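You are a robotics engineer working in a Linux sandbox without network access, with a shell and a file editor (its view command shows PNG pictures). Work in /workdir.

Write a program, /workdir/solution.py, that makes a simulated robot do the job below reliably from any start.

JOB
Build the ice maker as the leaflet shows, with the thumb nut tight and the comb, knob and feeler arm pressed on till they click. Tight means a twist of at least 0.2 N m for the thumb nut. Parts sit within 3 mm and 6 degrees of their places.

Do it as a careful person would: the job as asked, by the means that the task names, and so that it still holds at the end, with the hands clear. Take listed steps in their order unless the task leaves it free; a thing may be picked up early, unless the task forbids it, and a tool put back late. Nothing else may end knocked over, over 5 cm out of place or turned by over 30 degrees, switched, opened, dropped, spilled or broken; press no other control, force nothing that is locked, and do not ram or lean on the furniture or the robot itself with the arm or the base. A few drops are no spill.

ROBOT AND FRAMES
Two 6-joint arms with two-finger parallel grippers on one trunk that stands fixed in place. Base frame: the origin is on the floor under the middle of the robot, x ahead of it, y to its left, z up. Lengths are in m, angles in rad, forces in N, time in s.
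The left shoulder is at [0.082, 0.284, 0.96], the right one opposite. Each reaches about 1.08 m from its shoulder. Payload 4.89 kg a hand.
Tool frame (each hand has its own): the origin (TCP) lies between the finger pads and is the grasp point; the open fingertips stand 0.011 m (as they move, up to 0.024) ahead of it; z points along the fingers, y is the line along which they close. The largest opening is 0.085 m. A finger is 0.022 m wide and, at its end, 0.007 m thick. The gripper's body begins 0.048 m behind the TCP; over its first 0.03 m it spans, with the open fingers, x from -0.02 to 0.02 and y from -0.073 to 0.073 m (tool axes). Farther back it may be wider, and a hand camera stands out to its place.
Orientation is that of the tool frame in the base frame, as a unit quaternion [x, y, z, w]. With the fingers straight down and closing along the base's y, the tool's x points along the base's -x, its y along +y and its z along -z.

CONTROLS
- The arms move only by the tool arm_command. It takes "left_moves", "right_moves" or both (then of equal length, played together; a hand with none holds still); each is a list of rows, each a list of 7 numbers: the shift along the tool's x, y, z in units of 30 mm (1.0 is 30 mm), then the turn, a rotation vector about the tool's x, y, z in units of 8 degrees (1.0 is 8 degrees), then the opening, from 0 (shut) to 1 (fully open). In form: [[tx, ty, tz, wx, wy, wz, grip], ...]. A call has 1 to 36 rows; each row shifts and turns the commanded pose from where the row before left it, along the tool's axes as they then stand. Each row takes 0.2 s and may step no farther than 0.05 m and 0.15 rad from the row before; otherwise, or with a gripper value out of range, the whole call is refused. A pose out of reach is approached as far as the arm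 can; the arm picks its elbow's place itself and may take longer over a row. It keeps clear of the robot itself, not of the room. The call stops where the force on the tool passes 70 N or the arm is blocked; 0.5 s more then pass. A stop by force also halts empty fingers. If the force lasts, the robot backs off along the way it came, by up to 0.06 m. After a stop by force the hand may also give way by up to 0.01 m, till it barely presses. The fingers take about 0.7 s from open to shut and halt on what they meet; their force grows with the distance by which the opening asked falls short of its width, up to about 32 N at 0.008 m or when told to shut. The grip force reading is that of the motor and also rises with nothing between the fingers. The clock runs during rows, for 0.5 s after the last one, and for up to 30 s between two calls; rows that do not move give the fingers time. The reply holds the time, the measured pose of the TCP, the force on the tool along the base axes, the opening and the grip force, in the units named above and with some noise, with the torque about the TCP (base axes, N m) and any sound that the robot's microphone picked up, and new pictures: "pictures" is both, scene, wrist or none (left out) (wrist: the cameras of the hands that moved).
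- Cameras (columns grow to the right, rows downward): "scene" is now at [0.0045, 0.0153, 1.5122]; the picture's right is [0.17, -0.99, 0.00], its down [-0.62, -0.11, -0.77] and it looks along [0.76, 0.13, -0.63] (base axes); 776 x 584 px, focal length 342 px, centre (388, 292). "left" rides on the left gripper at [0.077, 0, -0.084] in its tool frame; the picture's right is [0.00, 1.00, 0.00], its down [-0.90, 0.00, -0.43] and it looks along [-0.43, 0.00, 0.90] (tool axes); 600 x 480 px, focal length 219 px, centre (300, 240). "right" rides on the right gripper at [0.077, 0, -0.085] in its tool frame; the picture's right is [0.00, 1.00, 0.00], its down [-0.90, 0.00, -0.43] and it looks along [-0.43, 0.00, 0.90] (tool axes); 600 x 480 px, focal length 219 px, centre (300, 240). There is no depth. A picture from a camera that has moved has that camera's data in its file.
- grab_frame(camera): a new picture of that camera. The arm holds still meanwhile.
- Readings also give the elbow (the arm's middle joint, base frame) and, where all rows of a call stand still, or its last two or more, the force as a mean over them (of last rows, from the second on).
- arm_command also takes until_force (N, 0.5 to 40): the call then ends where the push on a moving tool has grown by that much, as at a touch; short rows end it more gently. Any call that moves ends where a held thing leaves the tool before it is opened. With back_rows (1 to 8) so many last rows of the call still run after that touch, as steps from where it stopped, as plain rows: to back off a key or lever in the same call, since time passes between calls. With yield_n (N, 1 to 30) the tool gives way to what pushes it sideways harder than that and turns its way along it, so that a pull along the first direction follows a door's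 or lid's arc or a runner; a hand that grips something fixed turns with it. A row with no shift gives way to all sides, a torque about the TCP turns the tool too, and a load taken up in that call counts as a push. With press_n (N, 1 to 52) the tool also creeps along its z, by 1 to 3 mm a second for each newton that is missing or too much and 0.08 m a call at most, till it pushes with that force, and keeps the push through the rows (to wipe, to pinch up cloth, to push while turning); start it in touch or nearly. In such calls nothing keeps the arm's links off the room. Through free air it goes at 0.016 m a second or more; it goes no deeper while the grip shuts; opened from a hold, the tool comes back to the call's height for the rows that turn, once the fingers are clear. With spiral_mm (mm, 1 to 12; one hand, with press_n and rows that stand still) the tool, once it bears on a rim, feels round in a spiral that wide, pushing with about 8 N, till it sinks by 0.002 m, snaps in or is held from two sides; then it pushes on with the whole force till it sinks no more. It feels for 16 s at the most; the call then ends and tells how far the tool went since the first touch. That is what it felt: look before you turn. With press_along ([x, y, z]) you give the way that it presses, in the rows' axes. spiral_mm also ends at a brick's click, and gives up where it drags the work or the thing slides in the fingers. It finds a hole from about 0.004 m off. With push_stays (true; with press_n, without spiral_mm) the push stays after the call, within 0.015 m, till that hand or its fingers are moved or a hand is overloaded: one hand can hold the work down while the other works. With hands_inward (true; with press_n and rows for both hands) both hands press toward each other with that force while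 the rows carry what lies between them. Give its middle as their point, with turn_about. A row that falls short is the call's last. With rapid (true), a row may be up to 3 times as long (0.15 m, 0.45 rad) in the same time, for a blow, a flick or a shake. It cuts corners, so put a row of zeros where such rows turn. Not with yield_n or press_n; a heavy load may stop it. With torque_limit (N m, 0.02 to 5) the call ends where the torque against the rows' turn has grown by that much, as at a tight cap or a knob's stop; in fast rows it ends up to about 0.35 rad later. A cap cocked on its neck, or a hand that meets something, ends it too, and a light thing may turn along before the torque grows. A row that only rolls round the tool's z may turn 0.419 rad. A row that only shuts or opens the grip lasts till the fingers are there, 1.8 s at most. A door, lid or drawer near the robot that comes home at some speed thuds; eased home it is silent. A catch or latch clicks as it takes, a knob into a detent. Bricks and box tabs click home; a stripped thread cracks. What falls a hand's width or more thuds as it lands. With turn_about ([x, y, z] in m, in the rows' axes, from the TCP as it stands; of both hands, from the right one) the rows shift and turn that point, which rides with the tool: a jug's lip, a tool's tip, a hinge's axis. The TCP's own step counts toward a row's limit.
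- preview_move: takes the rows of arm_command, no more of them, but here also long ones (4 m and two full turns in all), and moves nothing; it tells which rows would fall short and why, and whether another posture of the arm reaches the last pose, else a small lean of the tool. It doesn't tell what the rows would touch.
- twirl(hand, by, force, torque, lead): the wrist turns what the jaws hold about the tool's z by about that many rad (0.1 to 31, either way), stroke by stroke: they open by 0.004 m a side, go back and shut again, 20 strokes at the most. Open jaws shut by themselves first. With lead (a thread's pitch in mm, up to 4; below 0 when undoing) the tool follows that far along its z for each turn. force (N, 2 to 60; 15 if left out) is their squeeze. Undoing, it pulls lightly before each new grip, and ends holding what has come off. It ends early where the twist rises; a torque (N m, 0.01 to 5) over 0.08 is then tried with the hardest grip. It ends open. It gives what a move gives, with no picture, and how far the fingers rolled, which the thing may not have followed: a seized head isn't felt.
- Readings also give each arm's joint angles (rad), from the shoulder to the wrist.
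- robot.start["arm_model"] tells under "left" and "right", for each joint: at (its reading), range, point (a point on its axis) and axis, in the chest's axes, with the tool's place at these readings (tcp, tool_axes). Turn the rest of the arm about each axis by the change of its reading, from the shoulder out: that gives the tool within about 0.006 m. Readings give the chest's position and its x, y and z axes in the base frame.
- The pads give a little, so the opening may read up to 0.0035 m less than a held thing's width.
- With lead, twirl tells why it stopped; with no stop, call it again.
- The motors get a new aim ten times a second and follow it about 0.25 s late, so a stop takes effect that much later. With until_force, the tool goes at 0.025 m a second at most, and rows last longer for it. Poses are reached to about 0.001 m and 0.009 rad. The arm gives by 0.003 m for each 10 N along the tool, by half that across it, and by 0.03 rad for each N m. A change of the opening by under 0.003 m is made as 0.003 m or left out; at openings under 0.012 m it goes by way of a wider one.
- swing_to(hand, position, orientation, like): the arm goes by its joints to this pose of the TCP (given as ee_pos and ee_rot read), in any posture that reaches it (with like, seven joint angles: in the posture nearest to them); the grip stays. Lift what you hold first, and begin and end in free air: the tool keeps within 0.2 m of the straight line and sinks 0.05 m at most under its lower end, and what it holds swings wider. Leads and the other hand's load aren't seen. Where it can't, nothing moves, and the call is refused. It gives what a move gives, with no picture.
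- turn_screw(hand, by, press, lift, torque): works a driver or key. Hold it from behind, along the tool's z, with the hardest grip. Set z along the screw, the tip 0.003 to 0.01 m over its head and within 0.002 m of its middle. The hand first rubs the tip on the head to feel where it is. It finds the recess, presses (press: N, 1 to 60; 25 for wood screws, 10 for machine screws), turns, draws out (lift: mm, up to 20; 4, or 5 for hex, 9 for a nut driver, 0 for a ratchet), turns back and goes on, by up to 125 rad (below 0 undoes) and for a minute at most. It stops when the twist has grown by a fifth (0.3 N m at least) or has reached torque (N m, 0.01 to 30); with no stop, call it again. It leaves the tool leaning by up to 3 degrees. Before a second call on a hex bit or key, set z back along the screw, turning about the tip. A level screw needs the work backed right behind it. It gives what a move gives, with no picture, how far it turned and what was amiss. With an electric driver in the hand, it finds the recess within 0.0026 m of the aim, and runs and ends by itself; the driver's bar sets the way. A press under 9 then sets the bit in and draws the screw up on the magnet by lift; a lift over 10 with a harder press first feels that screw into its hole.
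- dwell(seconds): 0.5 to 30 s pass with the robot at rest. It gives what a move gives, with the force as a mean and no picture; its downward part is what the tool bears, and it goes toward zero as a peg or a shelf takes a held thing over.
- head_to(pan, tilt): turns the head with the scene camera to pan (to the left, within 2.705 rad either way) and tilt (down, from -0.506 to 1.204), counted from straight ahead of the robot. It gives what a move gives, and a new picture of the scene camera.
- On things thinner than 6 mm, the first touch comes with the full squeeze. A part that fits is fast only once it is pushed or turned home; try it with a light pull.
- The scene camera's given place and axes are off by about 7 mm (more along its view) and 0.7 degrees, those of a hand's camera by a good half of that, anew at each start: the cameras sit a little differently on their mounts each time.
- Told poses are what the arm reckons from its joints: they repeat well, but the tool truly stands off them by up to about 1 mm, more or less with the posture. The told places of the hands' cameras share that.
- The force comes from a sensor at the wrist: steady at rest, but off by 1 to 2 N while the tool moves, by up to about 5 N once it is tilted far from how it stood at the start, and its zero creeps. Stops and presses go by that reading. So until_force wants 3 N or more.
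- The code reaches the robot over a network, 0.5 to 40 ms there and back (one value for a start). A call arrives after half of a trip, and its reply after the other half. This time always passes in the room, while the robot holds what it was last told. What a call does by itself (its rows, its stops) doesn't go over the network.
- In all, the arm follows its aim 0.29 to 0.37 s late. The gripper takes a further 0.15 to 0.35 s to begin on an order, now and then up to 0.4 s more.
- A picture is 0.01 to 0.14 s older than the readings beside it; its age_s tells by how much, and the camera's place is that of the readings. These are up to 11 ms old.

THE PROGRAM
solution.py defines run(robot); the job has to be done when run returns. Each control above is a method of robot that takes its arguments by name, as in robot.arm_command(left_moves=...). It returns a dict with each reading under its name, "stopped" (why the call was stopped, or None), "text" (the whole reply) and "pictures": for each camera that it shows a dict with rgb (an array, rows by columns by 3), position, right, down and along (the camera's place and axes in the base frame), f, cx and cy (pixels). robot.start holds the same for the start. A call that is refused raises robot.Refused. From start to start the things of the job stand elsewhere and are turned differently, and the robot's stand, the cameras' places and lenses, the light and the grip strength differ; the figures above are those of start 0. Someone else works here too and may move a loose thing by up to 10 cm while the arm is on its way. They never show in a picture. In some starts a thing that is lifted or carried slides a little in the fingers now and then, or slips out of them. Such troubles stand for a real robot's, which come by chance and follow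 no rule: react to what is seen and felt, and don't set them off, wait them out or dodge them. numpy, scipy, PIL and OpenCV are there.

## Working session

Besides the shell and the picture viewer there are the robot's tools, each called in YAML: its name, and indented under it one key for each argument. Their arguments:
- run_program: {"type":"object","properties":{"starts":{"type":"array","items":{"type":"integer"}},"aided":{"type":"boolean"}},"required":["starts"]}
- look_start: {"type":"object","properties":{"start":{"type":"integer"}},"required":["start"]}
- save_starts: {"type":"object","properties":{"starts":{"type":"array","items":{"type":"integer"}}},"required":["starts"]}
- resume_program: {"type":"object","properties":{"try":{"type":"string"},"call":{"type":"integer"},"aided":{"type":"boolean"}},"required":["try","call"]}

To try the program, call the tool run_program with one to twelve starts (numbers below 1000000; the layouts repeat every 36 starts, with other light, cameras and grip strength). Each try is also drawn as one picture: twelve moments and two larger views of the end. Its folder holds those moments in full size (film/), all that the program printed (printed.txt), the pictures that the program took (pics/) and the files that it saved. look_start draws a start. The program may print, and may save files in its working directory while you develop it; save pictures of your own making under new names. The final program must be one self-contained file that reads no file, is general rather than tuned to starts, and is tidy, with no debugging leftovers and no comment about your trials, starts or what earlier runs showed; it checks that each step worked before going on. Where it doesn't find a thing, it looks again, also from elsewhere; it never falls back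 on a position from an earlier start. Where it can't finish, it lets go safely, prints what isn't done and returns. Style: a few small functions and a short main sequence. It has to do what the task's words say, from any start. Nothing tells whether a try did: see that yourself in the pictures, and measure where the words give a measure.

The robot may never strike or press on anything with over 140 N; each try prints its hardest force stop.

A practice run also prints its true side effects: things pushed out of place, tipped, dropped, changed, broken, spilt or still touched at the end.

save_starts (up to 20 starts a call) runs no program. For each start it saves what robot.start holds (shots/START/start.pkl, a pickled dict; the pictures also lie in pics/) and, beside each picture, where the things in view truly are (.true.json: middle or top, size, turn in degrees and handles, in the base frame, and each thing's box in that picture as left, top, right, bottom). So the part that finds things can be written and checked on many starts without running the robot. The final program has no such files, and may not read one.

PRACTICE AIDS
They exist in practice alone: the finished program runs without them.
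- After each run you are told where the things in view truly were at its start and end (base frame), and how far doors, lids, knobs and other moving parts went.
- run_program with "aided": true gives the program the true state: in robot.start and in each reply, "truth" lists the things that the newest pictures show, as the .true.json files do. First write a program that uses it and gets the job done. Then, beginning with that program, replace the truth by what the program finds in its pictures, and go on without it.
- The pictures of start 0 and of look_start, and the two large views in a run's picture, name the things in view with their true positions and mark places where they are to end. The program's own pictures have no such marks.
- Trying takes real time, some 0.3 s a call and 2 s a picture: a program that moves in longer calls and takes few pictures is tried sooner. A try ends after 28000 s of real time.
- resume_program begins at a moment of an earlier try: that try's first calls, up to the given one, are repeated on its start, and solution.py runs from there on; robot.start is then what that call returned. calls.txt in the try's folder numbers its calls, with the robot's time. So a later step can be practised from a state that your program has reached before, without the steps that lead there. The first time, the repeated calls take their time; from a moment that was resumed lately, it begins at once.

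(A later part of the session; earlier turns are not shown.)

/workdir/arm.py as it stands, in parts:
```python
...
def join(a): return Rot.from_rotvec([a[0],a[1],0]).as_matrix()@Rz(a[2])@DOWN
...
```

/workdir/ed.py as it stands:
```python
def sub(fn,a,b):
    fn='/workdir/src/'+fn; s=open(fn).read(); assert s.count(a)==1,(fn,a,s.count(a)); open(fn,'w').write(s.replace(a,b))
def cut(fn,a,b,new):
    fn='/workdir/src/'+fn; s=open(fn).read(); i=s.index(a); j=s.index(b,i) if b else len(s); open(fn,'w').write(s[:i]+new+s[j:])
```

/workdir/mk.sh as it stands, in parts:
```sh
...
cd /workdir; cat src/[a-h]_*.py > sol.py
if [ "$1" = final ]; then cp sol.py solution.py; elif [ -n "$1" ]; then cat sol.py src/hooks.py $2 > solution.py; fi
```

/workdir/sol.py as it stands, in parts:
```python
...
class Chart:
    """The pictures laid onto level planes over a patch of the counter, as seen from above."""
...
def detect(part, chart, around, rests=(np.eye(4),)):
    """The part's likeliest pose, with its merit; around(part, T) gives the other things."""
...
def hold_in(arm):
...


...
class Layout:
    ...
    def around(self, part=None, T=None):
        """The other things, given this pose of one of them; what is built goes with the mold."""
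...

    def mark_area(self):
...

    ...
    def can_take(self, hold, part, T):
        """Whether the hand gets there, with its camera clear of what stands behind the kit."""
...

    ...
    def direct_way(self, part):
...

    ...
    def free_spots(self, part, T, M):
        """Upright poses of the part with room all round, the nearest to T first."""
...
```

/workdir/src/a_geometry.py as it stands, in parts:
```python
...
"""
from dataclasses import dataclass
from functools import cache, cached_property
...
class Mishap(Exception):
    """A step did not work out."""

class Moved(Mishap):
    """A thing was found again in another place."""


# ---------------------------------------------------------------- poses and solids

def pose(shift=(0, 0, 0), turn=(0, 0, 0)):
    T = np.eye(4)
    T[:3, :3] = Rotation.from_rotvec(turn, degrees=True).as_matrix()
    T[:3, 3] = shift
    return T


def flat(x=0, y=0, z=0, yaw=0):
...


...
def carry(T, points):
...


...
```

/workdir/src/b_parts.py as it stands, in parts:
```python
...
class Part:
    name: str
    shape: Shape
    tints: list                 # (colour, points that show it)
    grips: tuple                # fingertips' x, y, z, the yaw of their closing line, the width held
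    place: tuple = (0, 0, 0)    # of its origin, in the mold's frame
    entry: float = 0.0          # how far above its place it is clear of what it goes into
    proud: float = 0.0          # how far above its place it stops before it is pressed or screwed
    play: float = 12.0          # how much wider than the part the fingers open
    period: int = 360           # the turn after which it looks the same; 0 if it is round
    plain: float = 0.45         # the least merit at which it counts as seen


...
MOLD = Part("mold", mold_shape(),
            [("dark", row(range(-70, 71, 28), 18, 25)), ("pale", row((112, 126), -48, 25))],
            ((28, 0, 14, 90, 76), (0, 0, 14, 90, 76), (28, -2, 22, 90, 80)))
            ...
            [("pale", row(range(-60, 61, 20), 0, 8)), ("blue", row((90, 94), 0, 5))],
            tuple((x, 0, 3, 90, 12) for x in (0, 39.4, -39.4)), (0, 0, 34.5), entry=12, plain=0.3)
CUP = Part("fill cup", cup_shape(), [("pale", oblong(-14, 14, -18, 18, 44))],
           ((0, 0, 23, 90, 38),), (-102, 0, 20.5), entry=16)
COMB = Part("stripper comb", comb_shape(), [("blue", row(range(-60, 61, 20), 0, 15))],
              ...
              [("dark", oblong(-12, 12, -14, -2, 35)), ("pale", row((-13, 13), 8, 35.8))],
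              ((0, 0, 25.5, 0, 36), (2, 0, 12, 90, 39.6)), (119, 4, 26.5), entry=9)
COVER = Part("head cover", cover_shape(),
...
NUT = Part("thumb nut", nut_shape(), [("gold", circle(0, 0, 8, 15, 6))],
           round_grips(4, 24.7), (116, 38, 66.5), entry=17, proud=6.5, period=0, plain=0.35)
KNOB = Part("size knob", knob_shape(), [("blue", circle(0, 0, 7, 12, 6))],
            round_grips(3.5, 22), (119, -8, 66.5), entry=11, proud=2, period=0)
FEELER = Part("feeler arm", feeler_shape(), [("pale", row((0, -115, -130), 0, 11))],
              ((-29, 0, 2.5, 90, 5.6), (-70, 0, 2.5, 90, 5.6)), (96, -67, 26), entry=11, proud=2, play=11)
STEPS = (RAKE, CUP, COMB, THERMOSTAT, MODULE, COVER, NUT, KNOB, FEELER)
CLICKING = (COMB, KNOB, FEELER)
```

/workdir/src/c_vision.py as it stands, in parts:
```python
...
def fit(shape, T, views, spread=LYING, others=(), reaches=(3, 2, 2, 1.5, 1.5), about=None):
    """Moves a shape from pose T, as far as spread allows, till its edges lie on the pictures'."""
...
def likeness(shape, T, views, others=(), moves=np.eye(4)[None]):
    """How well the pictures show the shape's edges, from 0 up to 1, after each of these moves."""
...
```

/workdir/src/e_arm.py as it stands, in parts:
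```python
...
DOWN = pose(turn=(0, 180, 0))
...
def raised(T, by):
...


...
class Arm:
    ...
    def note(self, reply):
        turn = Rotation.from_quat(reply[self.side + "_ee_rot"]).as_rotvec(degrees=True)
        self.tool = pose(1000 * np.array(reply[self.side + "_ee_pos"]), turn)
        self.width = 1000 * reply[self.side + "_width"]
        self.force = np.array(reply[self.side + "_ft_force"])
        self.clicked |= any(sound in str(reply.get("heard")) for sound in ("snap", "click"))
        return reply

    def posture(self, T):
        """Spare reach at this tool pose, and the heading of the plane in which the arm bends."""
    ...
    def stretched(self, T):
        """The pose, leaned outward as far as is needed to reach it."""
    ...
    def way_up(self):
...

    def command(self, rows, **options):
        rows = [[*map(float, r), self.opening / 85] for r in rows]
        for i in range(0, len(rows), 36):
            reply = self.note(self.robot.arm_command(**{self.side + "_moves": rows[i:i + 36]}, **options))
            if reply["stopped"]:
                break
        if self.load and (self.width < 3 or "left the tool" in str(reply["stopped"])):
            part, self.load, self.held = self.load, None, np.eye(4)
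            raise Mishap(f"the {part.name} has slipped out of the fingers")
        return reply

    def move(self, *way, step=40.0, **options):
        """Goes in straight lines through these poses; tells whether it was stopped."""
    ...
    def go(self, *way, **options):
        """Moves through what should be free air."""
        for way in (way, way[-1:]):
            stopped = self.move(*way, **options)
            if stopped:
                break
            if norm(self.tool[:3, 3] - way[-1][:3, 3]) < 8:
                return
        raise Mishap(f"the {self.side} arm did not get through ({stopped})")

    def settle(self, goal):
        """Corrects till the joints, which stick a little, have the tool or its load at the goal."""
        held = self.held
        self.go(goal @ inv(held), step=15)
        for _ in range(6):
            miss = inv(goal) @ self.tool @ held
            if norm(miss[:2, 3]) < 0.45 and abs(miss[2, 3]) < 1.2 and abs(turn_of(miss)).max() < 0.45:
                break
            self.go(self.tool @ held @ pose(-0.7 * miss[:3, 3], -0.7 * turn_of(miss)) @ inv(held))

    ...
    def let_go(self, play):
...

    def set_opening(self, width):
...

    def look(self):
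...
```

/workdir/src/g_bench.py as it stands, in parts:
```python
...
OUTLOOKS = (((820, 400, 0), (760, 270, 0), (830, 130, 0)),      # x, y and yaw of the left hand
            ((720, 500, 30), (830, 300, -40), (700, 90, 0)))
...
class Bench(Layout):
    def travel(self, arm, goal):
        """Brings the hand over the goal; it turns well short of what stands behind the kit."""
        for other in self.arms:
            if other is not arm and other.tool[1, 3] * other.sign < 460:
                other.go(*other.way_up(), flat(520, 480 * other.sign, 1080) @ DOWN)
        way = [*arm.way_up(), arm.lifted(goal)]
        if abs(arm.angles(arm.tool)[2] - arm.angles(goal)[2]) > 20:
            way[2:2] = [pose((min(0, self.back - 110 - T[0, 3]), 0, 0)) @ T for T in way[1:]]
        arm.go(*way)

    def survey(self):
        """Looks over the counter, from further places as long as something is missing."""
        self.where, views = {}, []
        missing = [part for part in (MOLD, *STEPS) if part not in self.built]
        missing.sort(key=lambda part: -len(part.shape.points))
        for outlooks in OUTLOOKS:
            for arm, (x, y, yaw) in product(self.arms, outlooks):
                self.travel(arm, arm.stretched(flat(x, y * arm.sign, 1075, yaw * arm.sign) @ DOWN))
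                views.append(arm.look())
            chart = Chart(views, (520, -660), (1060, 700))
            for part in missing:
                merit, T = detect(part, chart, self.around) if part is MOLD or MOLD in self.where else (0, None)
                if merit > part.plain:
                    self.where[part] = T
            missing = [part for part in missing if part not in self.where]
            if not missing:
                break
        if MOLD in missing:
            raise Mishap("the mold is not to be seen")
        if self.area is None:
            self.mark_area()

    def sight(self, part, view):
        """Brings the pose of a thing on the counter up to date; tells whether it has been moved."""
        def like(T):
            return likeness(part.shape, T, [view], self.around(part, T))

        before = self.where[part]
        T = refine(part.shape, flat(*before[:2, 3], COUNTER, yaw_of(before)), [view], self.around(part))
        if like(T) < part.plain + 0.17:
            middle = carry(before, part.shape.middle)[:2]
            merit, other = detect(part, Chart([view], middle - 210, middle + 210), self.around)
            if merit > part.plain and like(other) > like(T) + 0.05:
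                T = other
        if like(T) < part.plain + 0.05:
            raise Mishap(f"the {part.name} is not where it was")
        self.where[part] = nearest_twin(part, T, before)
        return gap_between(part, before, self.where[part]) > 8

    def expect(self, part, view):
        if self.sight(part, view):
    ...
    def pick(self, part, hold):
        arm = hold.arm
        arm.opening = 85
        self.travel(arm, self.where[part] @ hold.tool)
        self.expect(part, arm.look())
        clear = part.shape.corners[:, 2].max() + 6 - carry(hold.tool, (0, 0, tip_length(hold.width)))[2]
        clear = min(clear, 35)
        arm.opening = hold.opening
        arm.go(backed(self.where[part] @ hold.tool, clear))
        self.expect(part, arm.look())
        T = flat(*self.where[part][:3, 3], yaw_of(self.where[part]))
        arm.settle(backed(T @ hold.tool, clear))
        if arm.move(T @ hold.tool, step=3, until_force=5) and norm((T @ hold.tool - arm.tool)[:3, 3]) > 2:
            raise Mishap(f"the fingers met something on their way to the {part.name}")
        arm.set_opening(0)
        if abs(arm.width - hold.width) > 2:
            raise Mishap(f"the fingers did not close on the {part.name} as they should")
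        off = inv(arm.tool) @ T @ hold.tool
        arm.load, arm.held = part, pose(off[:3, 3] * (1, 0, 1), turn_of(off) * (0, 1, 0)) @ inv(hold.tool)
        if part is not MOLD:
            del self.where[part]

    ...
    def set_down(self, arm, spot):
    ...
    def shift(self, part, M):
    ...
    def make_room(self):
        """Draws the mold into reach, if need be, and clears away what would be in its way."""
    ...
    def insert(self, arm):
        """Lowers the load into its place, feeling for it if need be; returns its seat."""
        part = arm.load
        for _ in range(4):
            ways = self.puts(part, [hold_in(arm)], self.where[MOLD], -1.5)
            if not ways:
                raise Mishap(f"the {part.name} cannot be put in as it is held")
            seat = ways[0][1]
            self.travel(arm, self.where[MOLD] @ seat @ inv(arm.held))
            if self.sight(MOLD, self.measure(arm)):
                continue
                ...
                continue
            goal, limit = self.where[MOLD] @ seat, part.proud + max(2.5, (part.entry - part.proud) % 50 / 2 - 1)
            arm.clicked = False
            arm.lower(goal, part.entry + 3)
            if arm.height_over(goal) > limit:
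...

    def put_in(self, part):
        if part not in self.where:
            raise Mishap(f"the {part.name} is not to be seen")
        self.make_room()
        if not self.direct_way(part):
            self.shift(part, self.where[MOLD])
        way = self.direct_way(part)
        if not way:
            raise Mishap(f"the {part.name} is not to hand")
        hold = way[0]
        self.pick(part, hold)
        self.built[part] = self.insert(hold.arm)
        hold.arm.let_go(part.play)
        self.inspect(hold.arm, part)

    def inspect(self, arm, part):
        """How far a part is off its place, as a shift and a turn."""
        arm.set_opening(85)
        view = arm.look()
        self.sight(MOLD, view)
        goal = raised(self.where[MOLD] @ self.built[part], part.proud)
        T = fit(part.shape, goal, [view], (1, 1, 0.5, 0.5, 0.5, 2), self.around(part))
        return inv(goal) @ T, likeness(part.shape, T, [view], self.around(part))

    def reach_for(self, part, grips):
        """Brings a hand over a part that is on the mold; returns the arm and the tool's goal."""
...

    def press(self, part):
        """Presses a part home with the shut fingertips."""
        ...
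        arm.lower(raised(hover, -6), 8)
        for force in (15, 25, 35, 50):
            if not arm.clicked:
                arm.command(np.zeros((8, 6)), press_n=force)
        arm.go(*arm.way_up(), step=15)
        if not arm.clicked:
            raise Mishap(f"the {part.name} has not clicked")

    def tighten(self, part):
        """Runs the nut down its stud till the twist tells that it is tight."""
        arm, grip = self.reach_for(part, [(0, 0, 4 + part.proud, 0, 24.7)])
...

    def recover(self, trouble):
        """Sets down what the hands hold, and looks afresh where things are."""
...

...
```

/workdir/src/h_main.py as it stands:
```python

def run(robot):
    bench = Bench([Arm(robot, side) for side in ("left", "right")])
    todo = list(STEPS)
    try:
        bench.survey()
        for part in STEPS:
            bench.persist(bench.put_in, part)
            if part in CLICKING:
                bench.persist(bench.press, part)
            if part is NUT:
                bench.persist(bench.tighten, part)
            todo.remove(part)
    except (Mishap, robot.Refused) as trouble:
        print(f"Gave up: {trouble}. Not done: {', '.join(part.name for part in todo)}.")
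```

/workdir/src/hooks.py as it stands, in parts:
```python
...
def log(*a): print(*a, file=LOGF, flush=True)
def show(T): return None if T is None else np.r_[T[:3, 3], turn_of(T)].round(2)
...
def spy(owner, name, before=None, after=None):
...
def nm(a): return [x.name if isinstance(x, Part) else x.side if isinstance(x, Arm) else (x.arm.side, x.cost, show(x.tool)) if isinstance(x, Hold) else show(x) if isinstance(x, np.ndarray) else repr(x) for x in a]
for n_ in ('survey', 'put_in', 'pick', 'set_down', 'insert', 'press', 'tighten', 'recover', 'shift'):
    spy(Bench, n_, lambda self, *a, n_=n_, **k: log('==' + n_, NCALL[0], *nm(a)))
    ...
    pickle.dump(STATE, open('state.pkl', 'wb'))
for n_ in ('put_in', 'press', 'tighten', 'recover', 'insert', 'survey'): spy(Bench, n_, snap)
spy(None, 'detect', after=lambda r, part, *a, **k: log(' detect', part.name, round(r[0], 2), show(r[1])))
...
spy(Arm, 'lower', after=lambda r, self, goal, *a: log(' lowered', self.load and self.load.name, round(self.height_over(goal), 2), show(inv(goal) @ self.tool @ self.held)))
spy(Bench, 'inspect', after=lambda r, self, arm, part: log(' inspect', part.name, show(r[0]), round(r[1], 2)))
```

```bash
cd /workdir; cat > e.py <<'E'
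from ed import *
cut('a_geometry.py','class Moved(Mishap)','# -----','''class Moved(Mishap):
    """A thing was found again in another place."""


class Astray(Mishap):
    """A thing has to be looked for, first of all near this pose."""

    def __init__(self, part, near, what):
        super().__init__(f"the {part.name} {what}")
        self.part, self.near = part, near


''')
cut('e_arm.py','        if self.load and (self.width < 3','        return reply\n\n    def move','''        if self.load and (self.width < 3 or "left the tool" in str(reply["stopped"])):
            part, T, self.load, self.held = self.load, self.tool @ self.held, None, np.eye(4)
            raise Astray(part, T, "has slipped out of the fingers")
''')
cut('e_arm.py','        for way in (way, way[-1:])','    def settle','''        stopped = self.move(*way, **options)
        if stopped or norm(self.force) > 25 or norm(self.tool[:3, 3] - way[-1][:3, 3]) > 20:
            raise Mishap(f"the {self.side} arm did not get through")

''')
cut('g_bench.py','    def travel','        way = [*arm','''    def park(self, arm):
        if arm.tool[1, 3] * arm.sign < 460:
            arm.go(*arm.way_up(), flat(520, 480 * arm.sign, 1080) @ DOWN)

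    def travel(self, arm, goal):
        """Brings the hand over the goal; it turns well short of what stands behind the kit."""
        for other in self.arms:
            if other is not arm:
                self.park(other)
''')
cut('g_bench.py','    def survey','    def sight','''    def survey(self):
        """Looks over the counter, from further places as long as something is missing."""
        views, missing = [], sorted((MOLD, *STEPS), key=lambda part: -len(part.shape.points))
        for outlooks in OUTLOOKS:
            for arm, (x, y, yaw) in product(self.arms, outlooks):
                self.travel(arm, arm.stretched(flat(x, y * arm.sign, 1075, yaw * arm.sign) @ DOWN))
                views.append(arm.look())
            chart = Chart(views, (520, -660), (1060, 700))
            for part in missing:
                merit, T = detect(part, chart, self.around)
                if merit > part.plain:
                    self.where[part] = T
            missing = [part for part in missing if part not in self.where]
            if not missing:
                break
        if MOLD in missing:
            raise Mishap("the mold is not to be seen")
        self.mark_area()

    def look_round(self, x, y):
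        """Pictures of a place on the counter from three sides."""
        arm, views = min(self.arms, key=lambda arm: -y * arm.sign), []
        arm.opening = 85
        for dx, dy, yaw in ((40, 0, 0), (-10, 40, 50), (-10, -40, -50)):
            self.travel(arm, arm.stretched(flat(min(x + dx, self.back - 60), y + dy, 1035, yaw) @ DOWN))
            views.append(arm.look())
        return views

    def hunt(self, part, near):
        """Looks for a thing, first near the given pose and then all over the counter."""
        self.built.pop(part, None)
        start = carry(near, part.shape.middle)[:2]
        places = product(np.linspace(self.area.min_bound[0] + 90, self.area.max_bound[0] - 90, 2),
                         np.linspace(self.area.min_bound[1] + 90, self.area.max_bound[1] - 90, 5))
        for place in (start, *sorted(map(np.array, places), key=lambda place: norm(place - start))):
            merit, T = detect(part, Chart(self.look_round(*place), place - 190, place + 190), self.around)
            if merit > part.plain:
                self.where[part] = T
                return
        raise Mishap(f"the {part.name} is not to be seen")

''')
sub('g_bench.py','raise Mishap(f"the {part.name} is not where it was")','raise Astray(part, before, "is not where it was")')
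sub('g_bench.py','''            raise Mishap(f"the fingers met something on their way to the {part.name}")''','''            raise Astray(part, T, "could not be got at")''')
sub('g_bench.py','''            raise Mishap(f"the fingers did not close on the {part.name} as they should")''','''            raise Astray(part, T, "was not gripped properly")''')
sub('g_bench.py','''            goal, limit = self.where[MOLD] @ seat, part.proud + max(2.5, (part.entry - part.proud) % 50 / 2 - 1)
            arm.clicked = False
''','''            goal, limit = self.where[MOLD] @ seat, part.proud + part.slack
''')
sub('b_parts.py','''    play: float = 12.0 ''','''    slack: float = 2.5          # how much higher than that it may stop and still be on its way in
    play: float = 12.0 ''')
sub('b_parts.py','(0, 0, 34.5), entry=12, plain','(0, 0, 34.5), entry=12, slack=5, plain')
sub('b_parts.py','(-102, 0, 20.5), entry=16)','(-102, 0, 20.5), entry=16, slack=7)')
sub('b_parts.py','(119, 4, 26.5), entry=9)','(119, 4, 26.5), entry=9, slack=3.5)')
sub('b_parts.py','entry=17, proud=6.5,','entry=17, proud=6.5, slack=4.2,')
sub('b_parts.py','entry=11, proud=2, period=0','entry=11, proud=2, slack=3.5, period=0')
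sub('b_parts.py','entry=11, proud=2, play=11','entry=11, proud=2, slack=3.5, play=11')
cut('g_bench.py','    def put_in','    def reach_for','''    def put_in(self, part):
        if part not in self.where:
            raise Astray(part, self.where[MOLD], "has not been seen")
        self.make_room()
        if not self.direct_way(part):
            self.shift(part, self.where[MOLD])
        way = self.direct_way(part)
        if not way:
            raise Mishap(f"the {part.name} is not to hand")
        arm = way[0].arm
        self.pick(part, way[0])
        self.built[part] = self.insert(arm)
        arm.let_go(part.play)
        self.inspect(arm, part, part.proud)

    def inspect(self, arm, part, proud=0):
        """Makes sure from a picture that the part sits in its place."""
        arm.set_opening(85)
        view = arm.look()
        self.sight(MOLD, view)
        goal = raised(self.where[MOLD] @ self.built[part], proud)
        T = fit(part.shape, goal, [view], (1, 1, 0.5, 0.5, 0.5, 2), self.around(part))
        log(' inspect', part.name, show(inv(goal) @ T), round(likeness(part.shape, T, [view], self.around(part)), 2))

''')
sub('g_bench.py','''        for force in (15, 25, 35, 50):
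            if not arm.clicked:
                arm.command(np.zeros((8, 6)), press_n=force)
        arm.go(*arm.way_up(), step=15)
        if not arm.clicked:
            raise Mishap(f"the {part.name} has not clicked")
''','''        for force in (15, 25, 35, 50):
            if not self.clicked():
                arm.command(np.zeros((8, 6)), press_n=force)
        arm.move(raised(arm.tool, 15))
        arm.go(*arm.way_up(), step=15)
        if not self.clicked():
            raise Mishap(f"the {part.name} has not clicked")
        self.inspect(arm, part)
''')
sub('g_bench.py','''    def press(self''','''    def clicked(self):
        return any(arm.clicked for arm in self.arms)

    def press(self''')
sub('g_bench.py','''        self.pick(part, way[0])
''','''        self.pick(part, way[0])
        for each in self.arms:
            each.clicked = False
''')
cut('g_bench.py','    def recover',None,'''    def free_hands(self):
        """Sets down what the hands hold, and opens them."""
        for arm in self.arms:
            part = arm.load
            if part in STEPS:
                spots = self.free_spots(part, arm.tool @ arm.held, self.where[MOLD])
                spot = next((S for S in spots if self.can_take(hold_in(arm), part, S)), None)
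                if spot is None:
                    raise Mishap(f"there is no room to set the {part.name} down")
                self.set_down(arm, spot)
            elif arm.opening < 85:
                arm.let_go(8)
            arm.set_opening(85)

    def fit_part(self, part):
        """One step of the leaflet."""
        if part not in self.built:
            self.put_in(part)
        if part in CLICKING:
            self.press(part)
        if part is NUT:
            self.tighten(part)

    def persist(self, part, tries=6):
        """Does a step; after a mishap it frees the hands, finds what is astray and tries again."""
        trouble, astray = None, []
        for _ in range(tries):
            try:
                if trouble:
                    self.free_hands()
                while astray:
                    self.hunt(astray[-1].part, astray[-1].near)
                    astray.pop()
                return self.fit_part(part)
            except Mishap as mishap:
                print(f"Trouble: {mishap}.")
                trouble = mishap
                if isinstance(mishap, Astray):
                    astray.append(mishap)
        raise trouble
''')
cut('h_main.py','def run',None,'''def run(robot):
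    bench = Bench([Arm(robot, side) for side in ("left", "right")])
    todo = list(STEPS)
    try:
        bench.survey()
        while todo:
            bench.persist(todo[0])
            todo.pop(0)
    except (Mishap, robot.Refused) as trouble:
        print(f"Gave up: {trouble}. Not done: {', '.join(part.name for part in todo)}.")
    with suppress(Mishap, robot.Refused):
        bench.free_hands()
        for arm in bench.arms:
            bench.park(arm)
''')
sub('a_geometry.py','from dataclasses','from contextlib import suppress\nfrom dataclasses')
sub('hooks.py',"'tighten', 'recover', 'shift'","'tighten', 'free_hands', 'hunt', 'shift'")
sub('hooks.py',"'tighten', 'recover', 'insert'","'tighten', 'free_hands', 'insert'")
sub('hooks.py',"""spy(Bench, 'inspect', after=lambda r, self, arm, part: log(' inspect', part.name, show(r[0]), round(r[1], 2)))""","")
E
python e.py && ./mk.sh dev empty.py && python -c "import solution" && git status 2>/dev/null | head -1
```

```text
(no output)
```

run_program:
  starts: [20,21,22,23,24,25,26,27,28,29,30,31]
  aided: true

```text
start 20: the program ran to its end; ended at 864 s after 416 calls; force stops 0; side effects: none; picture: runs/022_start20/film.png
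truly, at the start (base frame, m): ejector rake middle [0.665, 0.119, 0.9], turned 84.0 degrees; fill cup middle [0.876, 0.079, 0.908], turned -54.0 degrees; mold thermostat middle [0.712, 0.001, 0.893], turned -136.0 degrees; drive module middle [0.727, -0.334, 0.91], turned -11.0 degrees; head cover middle [0.878, -0.385, 0.905], turned -84.0 degrees; stripper comb middle [0.799, 0.139, 0.893], turned 101.0 degrees; thumb nut middle [0.941, -0.172, 0.893], turned 47.0 degrees; size knob middle [0.839, -0.319, 0.892], turned -178.0 degrees; feeler arm middle [0.665, -0.091, 0.894], turned 87.0 degrees
truly, at the end (base frame, m): ejector rake middle [0.818, -0.123, 0.934], turned -90.0 degrees; fill cup middle [0.817, -0.023, 0.928], turned -90.0 degrees; mold thermostat middle [0.782, -0.234, 0.919], turned -93.0 degrees; head cover middle [0.817, -0.233, 0.931], turned -89.0 degrees; stripper comb middle [0.791, -0.118, 0.922], turned -90.0 degrees; thumb nut middle [0.856, -0.233, 0.96], turned 20.0 degrees; size knob middle [0.81, -0.236, 0.959], turned -174.0 degrees; feeler arm middle [0.728, -0.165, 0.893], turned 67.0 degrees; sandwich press switch middle [0.879, 0.6, 0.913], turned to -7.0 degrees (shut -7.0, open 7.0)
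truly, parts that move: sandwich press switch turns from -7 (shut) to 7 (open) degrees: -7 at the start, -7 to -7 on the way, -7 at the end; sandwich press plate turns from 0 (shut) to 100 (open) degrees: -0 at the start, -0 to -0 on the way, -0 at the end
Trouble: the feeler arm has not clicked.
Trouble: the feeler arm has not clicked.
Trouble: the feeler arm has not clicked.
Trouble: the feeler arm has not clicked.
Trouble: the feeler arm has not clicked.
Trouble: the feeler arm has not clicked.
Gave up: the feeler arm has not clicked. Not done: feeler arm.

start 21: the program ran to its end; ended at 657 s after 298 calls; force stops 0; side effects: none; picture: runs/022_start21/film.png
truly, at the start (base frame, m): ejector rake middle [0.697, 0.303, 0.9], turned -120.0 degrees; fill cup middle [0.79, 0.3, 0.908], turned 178.0 degrees; mold thermostat middle [0.784, 0.252, 0.893], turned -16.0 degrees; drive module middle [0.886, -0.144, 0.91], turned 171.0 degrees; head cover middle [0.751, -0.278, 0.905], turned -70.0 degrees; stripper comb middle [0.77, 0.517, 0.893], turned -153.0 degrees; thumb nut middle [0.711, 0.009, 0.893], turned 123.0 degrees; size knob middle [0.707, -0.099, 0.892], turned 71.0 degrees; feeler arm middle [0.666, 0.152, 0.894], turned -16.0 degrees
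truly, at the end (base frame, m): ejector rake middle [0.795, 0.069, 0.934], turned -89.0 degrees; fill cup middle [0.793, 0.17, 0.928], turned -89.0 degrees; head cover middle [0.796, -0.041, 0.931], turned -89.0 degrees; stripper comb middle [0.768, 0.075, 0.922], turned -89.0 degrees; thumb nut middle [0.834, -0.041, 0.96], turned 118.0 degrees; size knob middle [0.789, -0.044, 0.959], turned 70.0 degrees; feeler arm middle [0.728, 0.044, 0.92], turned -89.0 degrees; bread roll middle [0.92, 0.51, 0.908]
truly, parts that move: sandwich press switch turns from -7 (shut) to 7 (open) degrees: -7 at the start, -7 to -7 on the way, -7 at the end; relay drawer slides from 0 (shut) to 110 (open) mm: 0 at the start, 0 to 0 on the way, 0 at the end; door switch drawer slides from 0 (shut) to 110 (open) mm: 0 at the start, 0 to 0 on the way, 0 at the end; union drawer slides from 0 (shut) to 110 (open) mm: 0 at the start, 0 to 0 on the way, 0 at the end; overload drawer slides from 0 (shut) to 110 (open) mm: -0 at the start, -0 to -0 on the way, -0 at the end

start 22: the program ran to its end; ended at 615 s after 289 calls; force stops 0; side effects: none; picture: runs/022_start22/film.png
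truly, at the start (base frame, m): ejector rake middle [0.791, 0.276, 0.9], turned 16.0 degrees; fill cup middle [0.809, 0.194, 0.908], turned 66.0 degrees; mold thermostat middle [0.752, 0.206, 0.893], turned -40.0 degrees; drive module middle [0.834, -0.234, 0.91], turned 131.0 degrees; head cover middle [0.712, -0.37, 0.905], turned -75.0 degrees; stripper comb middle [0.739, 0.408, 0.893], turned -92.0 degrees; thumb nut middle [0.674, -0.051, 0.893], turned -86.0 degrees; size knob middle [0.708, -0.133, 0.892], turned 38.0 degrees; feeler arm middle [0.68, 0.061, 0.894], turned 74.0 degrees; ice mold middle [0.824, -0.03, 0.926], turned -90.0 degrees
truly, at the end (base frame, m): ejector rake middle [0.836, -0.02, 0.934], turned -91.0 degrees; fill cup middle [0.838, 0.082, 0.928], turned -91.0 degrees; mold thermostat middle [0.797, -0.129, 0.919], turned -85.0 degrees; drive module middle [0.837, -0.128, 0.936], turned -91.0 degrees; head cover middle [0.833, -0.129, 0.931], turned -91.0 degrees; stripper comb middle [0.81, -0.013, 0.922], turned -91.0 degrees; thumb nut middle [0.872, -0.13, 0.96], turned -102.0 degrees; size knob middle [0.825, -0.132, 0.959], turned 32.0 degrees; feeler arm middle [0.769, -0.042, 0.92], turned -92.0 degrees; bread roll middle [0.92, 0.41, 0.908]
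truly, parts that move: sandwich press switch turns from -7 (shut) to 7 (open) degrees: -7 at the start, -7 to -7 on the way, -7 at the end; relay drawer slides from 0 (shut) to 110 (open) mm: 0 at the start, 0 to 0 on the way, 0 at the end; door switch drawer slides from 0 (shut) to 110 (open) mm: 0 at the start, 0 to 0 on the way, 0 at the end; union drawer slides from 0 (shut) to 110 (open) mm: 0 at the start, 0 to 0 on the way, 0 at the end

start 23: the program ran to its end; ended at 736 s after 312 calls; force stops 0; side effects: none; picture: runs/022_start23/film.png
truly, at the start (base frame, m): ejector rake middle [0.684, 0.308, 0.9], turned -73.0 degrees; fill cup middle [0.661, 0.097, 0.908], turned 170.0 degrees; mold thermostat middle [0.718, 0.163, 0.893], turned -145.0 degrees; drive module middle [0.813, -0.207, 0.91], turned 111.0 degrees; head cover middle [0.84, -0.302, 0.905], turned -87.0 degrees; stripper comb middle [0.779, 0.347, 0.893], turned 88.0 degrees; thumb nut middle [0.741, -0.147, 0.893], turned 114.0 degrees; size knob middle [0.703, -0.218, 0.892], turned -135.0 degrees; feeler arm middle [0.67, -0.018, 0.894], turned 68.0 degrees
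truly, at the end (base frame, m): ejector rake middle [0.793, 0.02, 0.934], turned -82.0 degrees; fill cup middle [0.779, 0.121, 0.928], turned -82.0 degrees; mold thermostat middle [0.774, -0.094, 0.919], turned -86.0 degrees; drive module middle [0.813, -0.086, 0.936], turned -82.0 degrees; head cover middle [0.809, -0.089, 0.931], turned -81.0 degrees; stripper comb middle [0.766, 0.023, 0.922], turned -82.0 degrees; thumb nut middle [0.847, -0.083, 0.96], turned 83.0 degrees; size knob middle [0.802, -0.092, 0.959], turned -126.0 degrees; feeler arm middle [0.73, -0.013, 0.92], turned -82.0 degrees; bread roll middle [0.92, 0.46, 0.908]
truly, parts that move: sandwich press switch turns from -7 (shut) to 7 (open) degrees: -7 at the start, -7 to -7 on the way, -7 at the end; relay drawer slides from 0 (shut) to 110 (open) mm: 0 at the start, 0 to 0 on the way, 0 at the end; door switch drawer slides from 0 (shut) to 110 (open) mm: 0 at the start, 0 to 0 on the way, 0 at the end; union drawer slides from 0 (shut) to 110 (open) mm: 0 at the start, 0 to 0 on the way, 0 at the end; overload drawer slides from 0 (shut) to 110 (open) mm: -0 at the start, -0 to -0 on the way, -0 at the end

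start 24: the program ran to its end; ended at 623 s after 280 calls; force stops 0; side effects: none; picture: runs/022_start24/film.png
truly, at the start (base frame, m): ejector rake middle [0.674, 0.351, 0.9], turned 106.0 degrees; fill cup middle [0.686, 0.128, 0.908], turned -115.0 degrees; mold thermostat middle [0.947, 0.248, 0.893], turned 1.0 degrees; drive module middle [0.872, -0.223, 0.91], turned 158.0 degrees; head cover middle [0.757, -0.318, 0.905], turned -84.0 degrees; stripper comb middle [0.782, 0.448, 0.893], turned -63.0 degrees; thumb nut middle [0.683, 0.065, 0.893], turned 110.0 degrees; size knob middle [0.803, -0.179, 0.892], turned -98.0 degrees; feeler arm middle [0.682, -0.093, 0.894], turned -86.0 degrees
truly, at the end (base frame, m): ejector rake middle [0.823, 0.03, 0.934], turned -94.0 degrees; fill cup middle [0.829, 0.131, 0.928], turned -93.0 degrees; head cover middle [0.816, -0.079, 0.931], turned -93.0 degrees; stripper comb middle [0.796, 0.038, 0.922], turned -93.0 degrees; thumb nut middle [0.854, -0.082, 0.96], turned 93.0 degrees; size knob middle [0.808, -0.082, 0.959], turned -103.0 degrees; feeler arm middle [0.754, 0.01, 0.92], turned -93.0 degrees; bread roll middle [0.92, 0.46, 0.908]
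truly, parts that move: sandwich press switch turns from -7 (shut) to 7 (open) degrees: -7 at the start, -7 to -7 on the way, -7 at the end; relay drawer slides from 0 (shut) to 110 (open) mm: 0 at the start, 0 to 0 on the way, 0 at the end; door switch drawer slides from 0 (shut) to 110 (open) mm: 0 at the start, 0 to 0 on the way, 0 at the end; union drawer slides from 0 (shut) to 110 (open) mm: 0 at the start, 0 to 0 on the way, 0 at the end; overload drawer slides from 0 (shut) to 110 (open) mm: -0 at the start, -0 to -0 on the way, -0 at the end

start 25: the program ran to its end; ended at 949 s after 436 calls; force stops 0; side effects: none; picture: runs/022_start25/film.png
truly, at the start (base frame, m): ejector rake middle [0.665, 0.322, 0.9], turned -91.0 degrees; fill cup middle [0.717, 0.219, 0.908], turned 100.0 degrees; mold thermostat middle [0.751, 0.272, 0.893], turned 62.0 degrees; drive module middle [0.756, -0.202, 0.91], turned -28.0 degrees; head cover middle [0.707, -0.313, 0.905], turned -89.0 degrees; stripper comb middle [0.775, 0.402, 0.893], turned -5.0 degrees; thumb nut middle [0.893, -0.184, 0.893], turned -118.0 degrees; size knob middle [0.845, -0.202, 0.892], turned 162.0 degrees; feeler arm middle [0.81, 0.285, 0.894], turned -108.0 degrees
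truly, at the end (base frame, m): ejector rake middle [0.814, 0.028, 0.934], turned -90.0 degrees; fill cup middle [0.814, 0.129, 0.928], turned -90.0 degrees; mold thermostat middle [0.751, 0.271, 0.893], turned 62.0 degrees; drive module middle [0.756, -0.202, 0.91], turned -28.0 degrees; head cover middle [0.707, -0.313, 0.905], turned -89.0 degrees; stripper comb middle [0.777, 0.301, 0.902], turned 14.0 degrees; thumb nut middle [0.893, -0.184, 0.893], turned -118.0 degrees; size knob middle [0.845, -0.202, 0.892], turned 162.0 degrees; feeler arm middle [0.811, 0.283, 0.894], turned -108.0 degrees; bread roll middle [0.92, 0.46, 0.908]
truly, parts that move: sandwich press switch turns from -7 (shut) to 7 (open) degrees: -7 at the start, -7 to -7 on the way, -7 at the end; relay drawer slides from 0 (shut) to 110 (open) mm: 0 at the start, 0 to 0 on the way, 0 at the end; door switch drawer slides from 0 (shut) to 110 (open) mm: 0 at the start, 0 to 0 on the way, 0 at the end; union drawer slides from 0 (shut) to 110 (open) mm: 0 at the start, 0 to 0 on the way, 0 at the end; overload drawer slides from 0 (shut) to 110 (open) mm: -0 at the start, -0 to -0 on the way, -0 at the end
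Trouble: the stripper comb has slipped out of the fingers.
Trouble: the stripper comb is not to be seen.
Trouble: the stripper comb is not to be seen.
Trouble: the stripper comb is not to be seen.
Trouble: the stripper comb is not to be seen.
Trouble: the stripper comb is not to be seen.
Gave up: the stripper comb is not to be seen. Not done: stripper comb, thermostat, drive module, head cover, thumb nut, size knob, feeler arm.

start 26: the program ran to its end; ended at 854 s after 364 calls; force stops 0; side effects: none; picture: runs/022_start26/film.png
truly, at the start (base frame, m): ejector rake middle [0.82, 0.212, 0.9], turned 81.0 degrees; fill cup middle [0.893, 0.168, 0.908], turned 130.0 degrees; mold thermostat middle [0.741, 0.286, 0.893], turned 148.0 degrees; drive module middle [0.725, -0.264, 0.91], turned 44.0 degrees; head cover middle [0.856, -0.395, 0.905], turned -116.0 degrees; stripper comb middle [0.663, 0.14, 0.893], turned -101.0 degrees; thumb nut middle [0.796, -0.302, 0.893], turned -139.0 degrees; size knob middle [0.719, -0.199, 0.892], turned -67.0 degrees; feeler arm middle [0.664, -0.033, 0.894], turned -122.0 degrees
truly, at the end (base frame, m): ejector rake middle [0.842, -0.069, 0.934], turned -94.0 degrees; fill cup middle [0.849, 0.031, 0.928], turned -94.0 degrees; mold thermostat middle [0.798, -0.176, 0.919], turned 89.0 degrees; head cover middle [0.835, -0.179, 0.931], turned -94.0 degrees; stripper comb middle [0.816, -0.061, 0.922], turned -94.0 degrees; thumb nut middle [0.872, -0.181, 0.96], turned -159.0 degrees; size knob middle [0.827, -0.181, 0.959], turned -68.0 degrees; feeler arm middle [0.773, -0.088, 0.92], turned -94.0 degrees
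truly, parts that move: sandwich press plate turns from 0 (shut) to 100 (open) degrees: -0 at the start, -0 to -0 on the way, -0 at the end; sandwich press switch turns from -7 (shut) to 7 (open) degrees: -7 at the start, -7 to -7 on the way, -7 at the end; relay drawer slides from 0 (shut) to 110 (open) mm: 0 at the start, 0 to 0 on the way, 0 at the end; door switch drawer slides from 0 (shut) to 110 (open) mm: 0 at the start, 0 to 0 on the way, 0 at the end; union drawer slides from 0 (shut) to 110 (open) mm: 0 at the start, 0 to 0 on the way, 0 at the end
Trouble: the ejector rake has not been seen.
Trouble: the fill cup has been moved.

start 27: the program ran to its end; ended at 661 s after 269 calls; force stops 0; side effects: none; picture: runs/022_start27/film.png
truly, at the start (base frame, m): ejector rake middle [0.645, 0.296, 0.9], turned 80.0 degrees; fill cup middle [0.846, 0.308, 0.908], turned -175.0 degrees; mold thermostat middle [0.87, 0.173, 0.893], turned -179.0 degrees; drive module middle [0.737, -0.109, 0.91], turned 77.0 degrees; head cover middle [0.753, -0.251, 0.905], turned -75.0 degrees; stripper comb middle [0.713, 0.47, 0.893], turned -102.0 degrees; thumb nut middle [0.684, -0.07, 0.893], turned -179.0 degrees; size knob middle [0.866, -0.042, 0.892], turned -11.0 degrees; feeler arm middle [0.617, 0.058, 0.894], turned 32.0 degrees; ice mold middle [0.774, 0.12, 0.926], turned -90.0 degrees
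truly, at the end (base frame, m): ejector rake middle [0.79, 0.129, 0.934], turned -94.0 degrees; fill cup middle [0.797, 0.23, 0.928], turned -94.0 degrees; head cover middle [0.784, 0.02, 0.931], turned -94.0 degrees; stripper comb middle [0.764, 0.137, 0.922], turned -94.0 degrees; thumb nut middle [0.822, 0.017, 0.96], turned 175.0 degrees; size knob middle [0.775, 0.017, 0.959], turned -24.0 degrees; feeler arm middle [0.722, 0.11, 0.92], turned -94.0 degrees; bread roll middle [0.87, 0.56, 0.908]; start relay middle [0.943, -0.552, 1.025], turned -90.0 degrees; door switch middle [0.939, -0.554, 0.966], turned -89.0 degrees
truly, parts that move: relay drawer slides from 0 (shut) to 110 (open) mm: 0 at the start, 0 to 0 on the way, 0 at the end; door switch drawer slides from 0 (shut) to 110 (open) mm: 0 at the start, 0 to 0 on the way, 0 at the end; union drawer slides from 0 (shut) to 110 (open) mm: 0 at the start, 0 to 0 on the way, 0 at the end; overload drawer slides from 0 (shut) to 110 (open) mm: -0 at the start, -0 to -0 on the way, -0 at the end; sandwich press switch turns from -7 (shut) to 7 (open) degrees: -7 at the start, -7 to -7 on the way, -7 at the end; o-ring drawer slides from 0 (shut) to 110 (open) mm: 0 at the start, 0 to 0 on the way, 0 at the end
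Trouble: the stripper comb has been moved.

start 28: the program ran to its end; ended at 654 s after 286 calls; force stops 0; side effects: none; picture: runs/022_start28/film.png
truly, at the start (base frame, m): ejector rake middle [0.8, 0.222, 0.9], turned -30.0 degrees; fill cup middle [0.793, 0.13, 0.908], turned 173.0 degrees; mold thermostat middle [0.717, 0.063, 0.893], turned 31.0 degrees; drive module middle [0.78, -0.299, 0.91], turned 2.0 degrees; head cover middle [0.849, -0.425, 0.905], turned -56.0 degrees; stripper comb middle [0.639, 0.228, 0.893], turned 69.0 degrees; thumb nut middle [0.851, -0.27, 0.893], turned 81.0 degrees; size knob middle [0.72, -0.297, 0.892], turned -79.0 degrees; feeler arm middle [0.701, -0.066, 0.894], turned -75.0 degrees
truly, at the end (base frame, m): ejector rake middle [0.835, -0.072, 0.934], turned -90.0 degrees; fill cup middle [0.835, 0.03, 0.928], turned -89.0 degrees; mold thermostat middle [0.8, -0.182, 0.919], turned 86.0 degrees; head cover middle [0.836, -0.181, 0.931], turned -90.0 degrees; stripper comb middle [0.809, -0.066, 0.922], turned -90.0 degrees; thumb nut middle [0.874, -0.181, 0.96], turned 56.0 degrees; size knob middle [0.828, -0.184, 0.959], turned -83.0 degrees; feeler arm middle [0.769, -0.096, 0.92], turned -90.0 degrees; sandwich press switch middle [0.879, 0.65, 0.913], turned to -7.0 degrees (shut -7.0, open 7.0); bread roll middle [0.92, 0.36, 0.908]
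truly, parts that move: sandwich press switch turns from -7 (shut) to 7 (open) degrees: -7 at the start, -7 to -7 on the way, -7 at the end; sandwich press plate turns from 0 (shut) to 100 (open) degrees: -0 at the start, -0 to -0 on the way, -0 at the end; relay drawer slides from 0 (shut) to 110 (open) mm: 0 at the start, 0 to 0 on the way, 0 at the end; door switch drawer slides from 0 (shut) to 110 (open) mm: 0 at the start, 0 to 0 on the way, 0 at the end; union drawer slides from 0 (shut) to 110 (open) mm: 0 at the start, 0 to 0 on the way, 0 at the end

start 29: the program ran to its end; ended at 240 s after 112 calls; force stops 0; side effects: none; picture: runs/022_start29/film.png
truly, at the start (base frame, m): ejector rake middle [0.731, 0.234, 0.9], turned -85.0 degrees; fill cup middle [0.783, 0.104, 0.908], turned -82.0 degrees; mold thermostat middle [0.778, 0.047, 0.893], turned -61.0 degrees; drive module middle [0.938, -0.293, 0.91], turned -119.0 degrees; head cover middle [0.751, -0.409, 0.905], turned -86.0 degrees; stripper comb middle [0.951, 0.211, 0.893], turned -90.0 degrees; thumb nut middle [0.81, -0.263, 0.893], turned -84.0 degrees; size knob middle [0.853, -0.282, 0.892], turned -168.0 degrees; feeler arm middle [0.744, -0.145, 0.894], turned 70.0 degrees
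truly, at the end (base frame, m): ejector rake middle [0.846, -0.061, 0.934], turned -90.0 degrees; fill cup middle [0.846, 0.039, 0.928], turned -90.0 degrees; mold thermostat middle [0.778, 0.047, 0.893], turned -61.0 degrees; drive module middle [0.938, -0.293, 0.91], turned -119.0 degrees; head cover middle [0.751, -0.409, 0.905], turned -86.0 degrees; stripper comb middle [0.96, 0.137, 0.893], turned -90.0 degrees; thumb nut middle [0.81, -0.263, 0.893], turned -84.0 degrees; size knob middle [0.853, -0.282, 0.892], turned -168.0 degrees; feeler arm middle [0.74, -0.139, 0.894], turned 100.0 degrees
truly, parts that move: sandwich press switch turns from -7 (shut) to 7 (open) degrees: -7 at the start, -7 to -7 on the way, -7 at the end; sandwich press plate turns from 0 (shut) to 100 (open) degrees: -0 at the start, -0 to -0 on the way, -0 at the end
Trouble: the stripper comb has been moved.
Trouble: there is no way to bring the stripper comb to hand.
Trouble: there is no way to bring the stripper comb to hand.
Trouble: there is no way to bring the stripper comb to hand.
Trouble: there is no way to bring the stripper comb to hand.
Trouble: there is no way to bring the stripper comb to hand.
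Gave up: there is no way to bring the stripper comb to hand. Not done: stripper comb, thermostat, drive module, head cover, thumb nut, size knob, feeler arm.

start 30: the program ran to its end; ended at 666 s after 302 calls; force stops 0; side effects: none; picture: runs/022_start30/film.png
truly, at the start (base frame, m): ejector rake middle [0.685, 0.151, 0.9], turned -109.0 degrees; fill cup middle [0.827, 0.06, 0.908], turned 79.0 degrees; mold thermostat middle [0.898, 0.111, 0.893], turned -49.0 degrees; drive module middle [0.719, -0.364, 0.91], turned -29.0 degrees; head cover middle [0.694, -0.479, 0.905], turned -93.0 degrees; stripper comb middle [0.841, 0.237, 0.893], turned -90.0 degrees; thumb nut middle [0.889, -0.297, 0.893], turned -171.0 degrees; size knob middle [0.685, -0.198, 0.892], turned -138.0 degrees; feeler arm middle [0.706, -0.088, 0.894], turned 92.0 degrees; ice mold middle [0.824, -0.129, 0.926], turned -90.0 degrees
truly, at the end (base frame, m): ejector rake middle [0.817, -0.121, 0.934], turned -91.0 degrees; fill cup middle [0.818, -0.019, 0.928], turned -91.0 degrees; mold thermostat middle [0.78, -0.23, 0.919], turned -87.0 degrees; head cover middle [0.815, -0.231, 0.931], turned -90.0 degrees; stripper comb middle [0.791, -0.114, 0.922], turned -91.0 degrees; thumb nut middle [0.854, -0.231, 0.96], turned 162.0 degrees; size knob middle [0.808, -0.234, 0.959], turned -143.0 degrees; feeler arm middle [0.75, -0.144, 0.92], turned -91.0 degrees; sandwich press switch middle [0.879, 0.6, 0.913], turned to -7.0 degrees (shut -7.0, open 7.0)
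truly, parts that move: sandwich press switch turns from -7 (shut) to 7 (open) degrees: -7 at the start, -7 to -7 on the way, -7 at the end; sandwich press plate turns from 0 (shut) to 100 (open) degrees: -0 at the start, -0 to -0 on the way, -0 at the end

start 31: the program ran to its end; ended at 720 s after 322 calls; force stops 0; side effects: none; picture: runs/022_start31/film.png
truly, at the start (base frame, m): ejector rake middle [0.712, 0.289, 0.9], turned -99.0 degrees; fill cup middle [0.879, 0.209, 0.908], turned -57.0 degrees; mold thermostat middle [0.815, 0.226, 0.893], turned -93.0 degrees; drive module middle [0.71, -0.079, 0.91], turned 74.0 degrees; head cover middle [0.87, -0.257, 0.905], turned -121.0 degrees; stripper comb middle [0.888, 0.289, 0.893], turned -167.0 degrees; thumb nut middle [0.771, -0.141, 0.893], turned -80.0 degrees; size knob middle [0.733, -0.005, 0.892], turned 156.0 degrees; feeler arm middle [0.767, 0.098, 0.894], turned -98.0 degrees
truly, at the end (base frame, m): ejector rake middle [0.833, 0.032, 0.934], turned -100.0 degrees; fill cup middle [0.85, 0.132, 0.928], turned -100.0 degrees; head cover middle [0.814, -0.076, 0.931], turned -100.0 degrees; stripper comb middle [0.808, 0.043, 0.922], turned -100.0 degrees; thumb nut middle [0.852, -0.082, 0.96], turned -161.0 degrees; size knob middle [0.807, -0.077, 0.959], turned 144.0 degrees; feeler arm middle [0.763, 0.02, 0.92], turned -100.0 degrees
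truly, parts that move: sandwich press switch turns from -7 (shut) to 7 (open) degrees: -7 at the start, -7 to -7 on the way, -7 at the end; relay drawer slides from 0 (shut) to 110 (open) mm: 0 at the start, 0 to 0 on the way, 0 at the end; door switch drawer slides from 0 (shut) to 110 (open) mm: 0 at the start, 0 to 0 on the way, 0 at the end; union drawer slides from 0 (shut) to 110 (open) mm: 0 at the start, 0 to 0 on the way, 0 at the end
```

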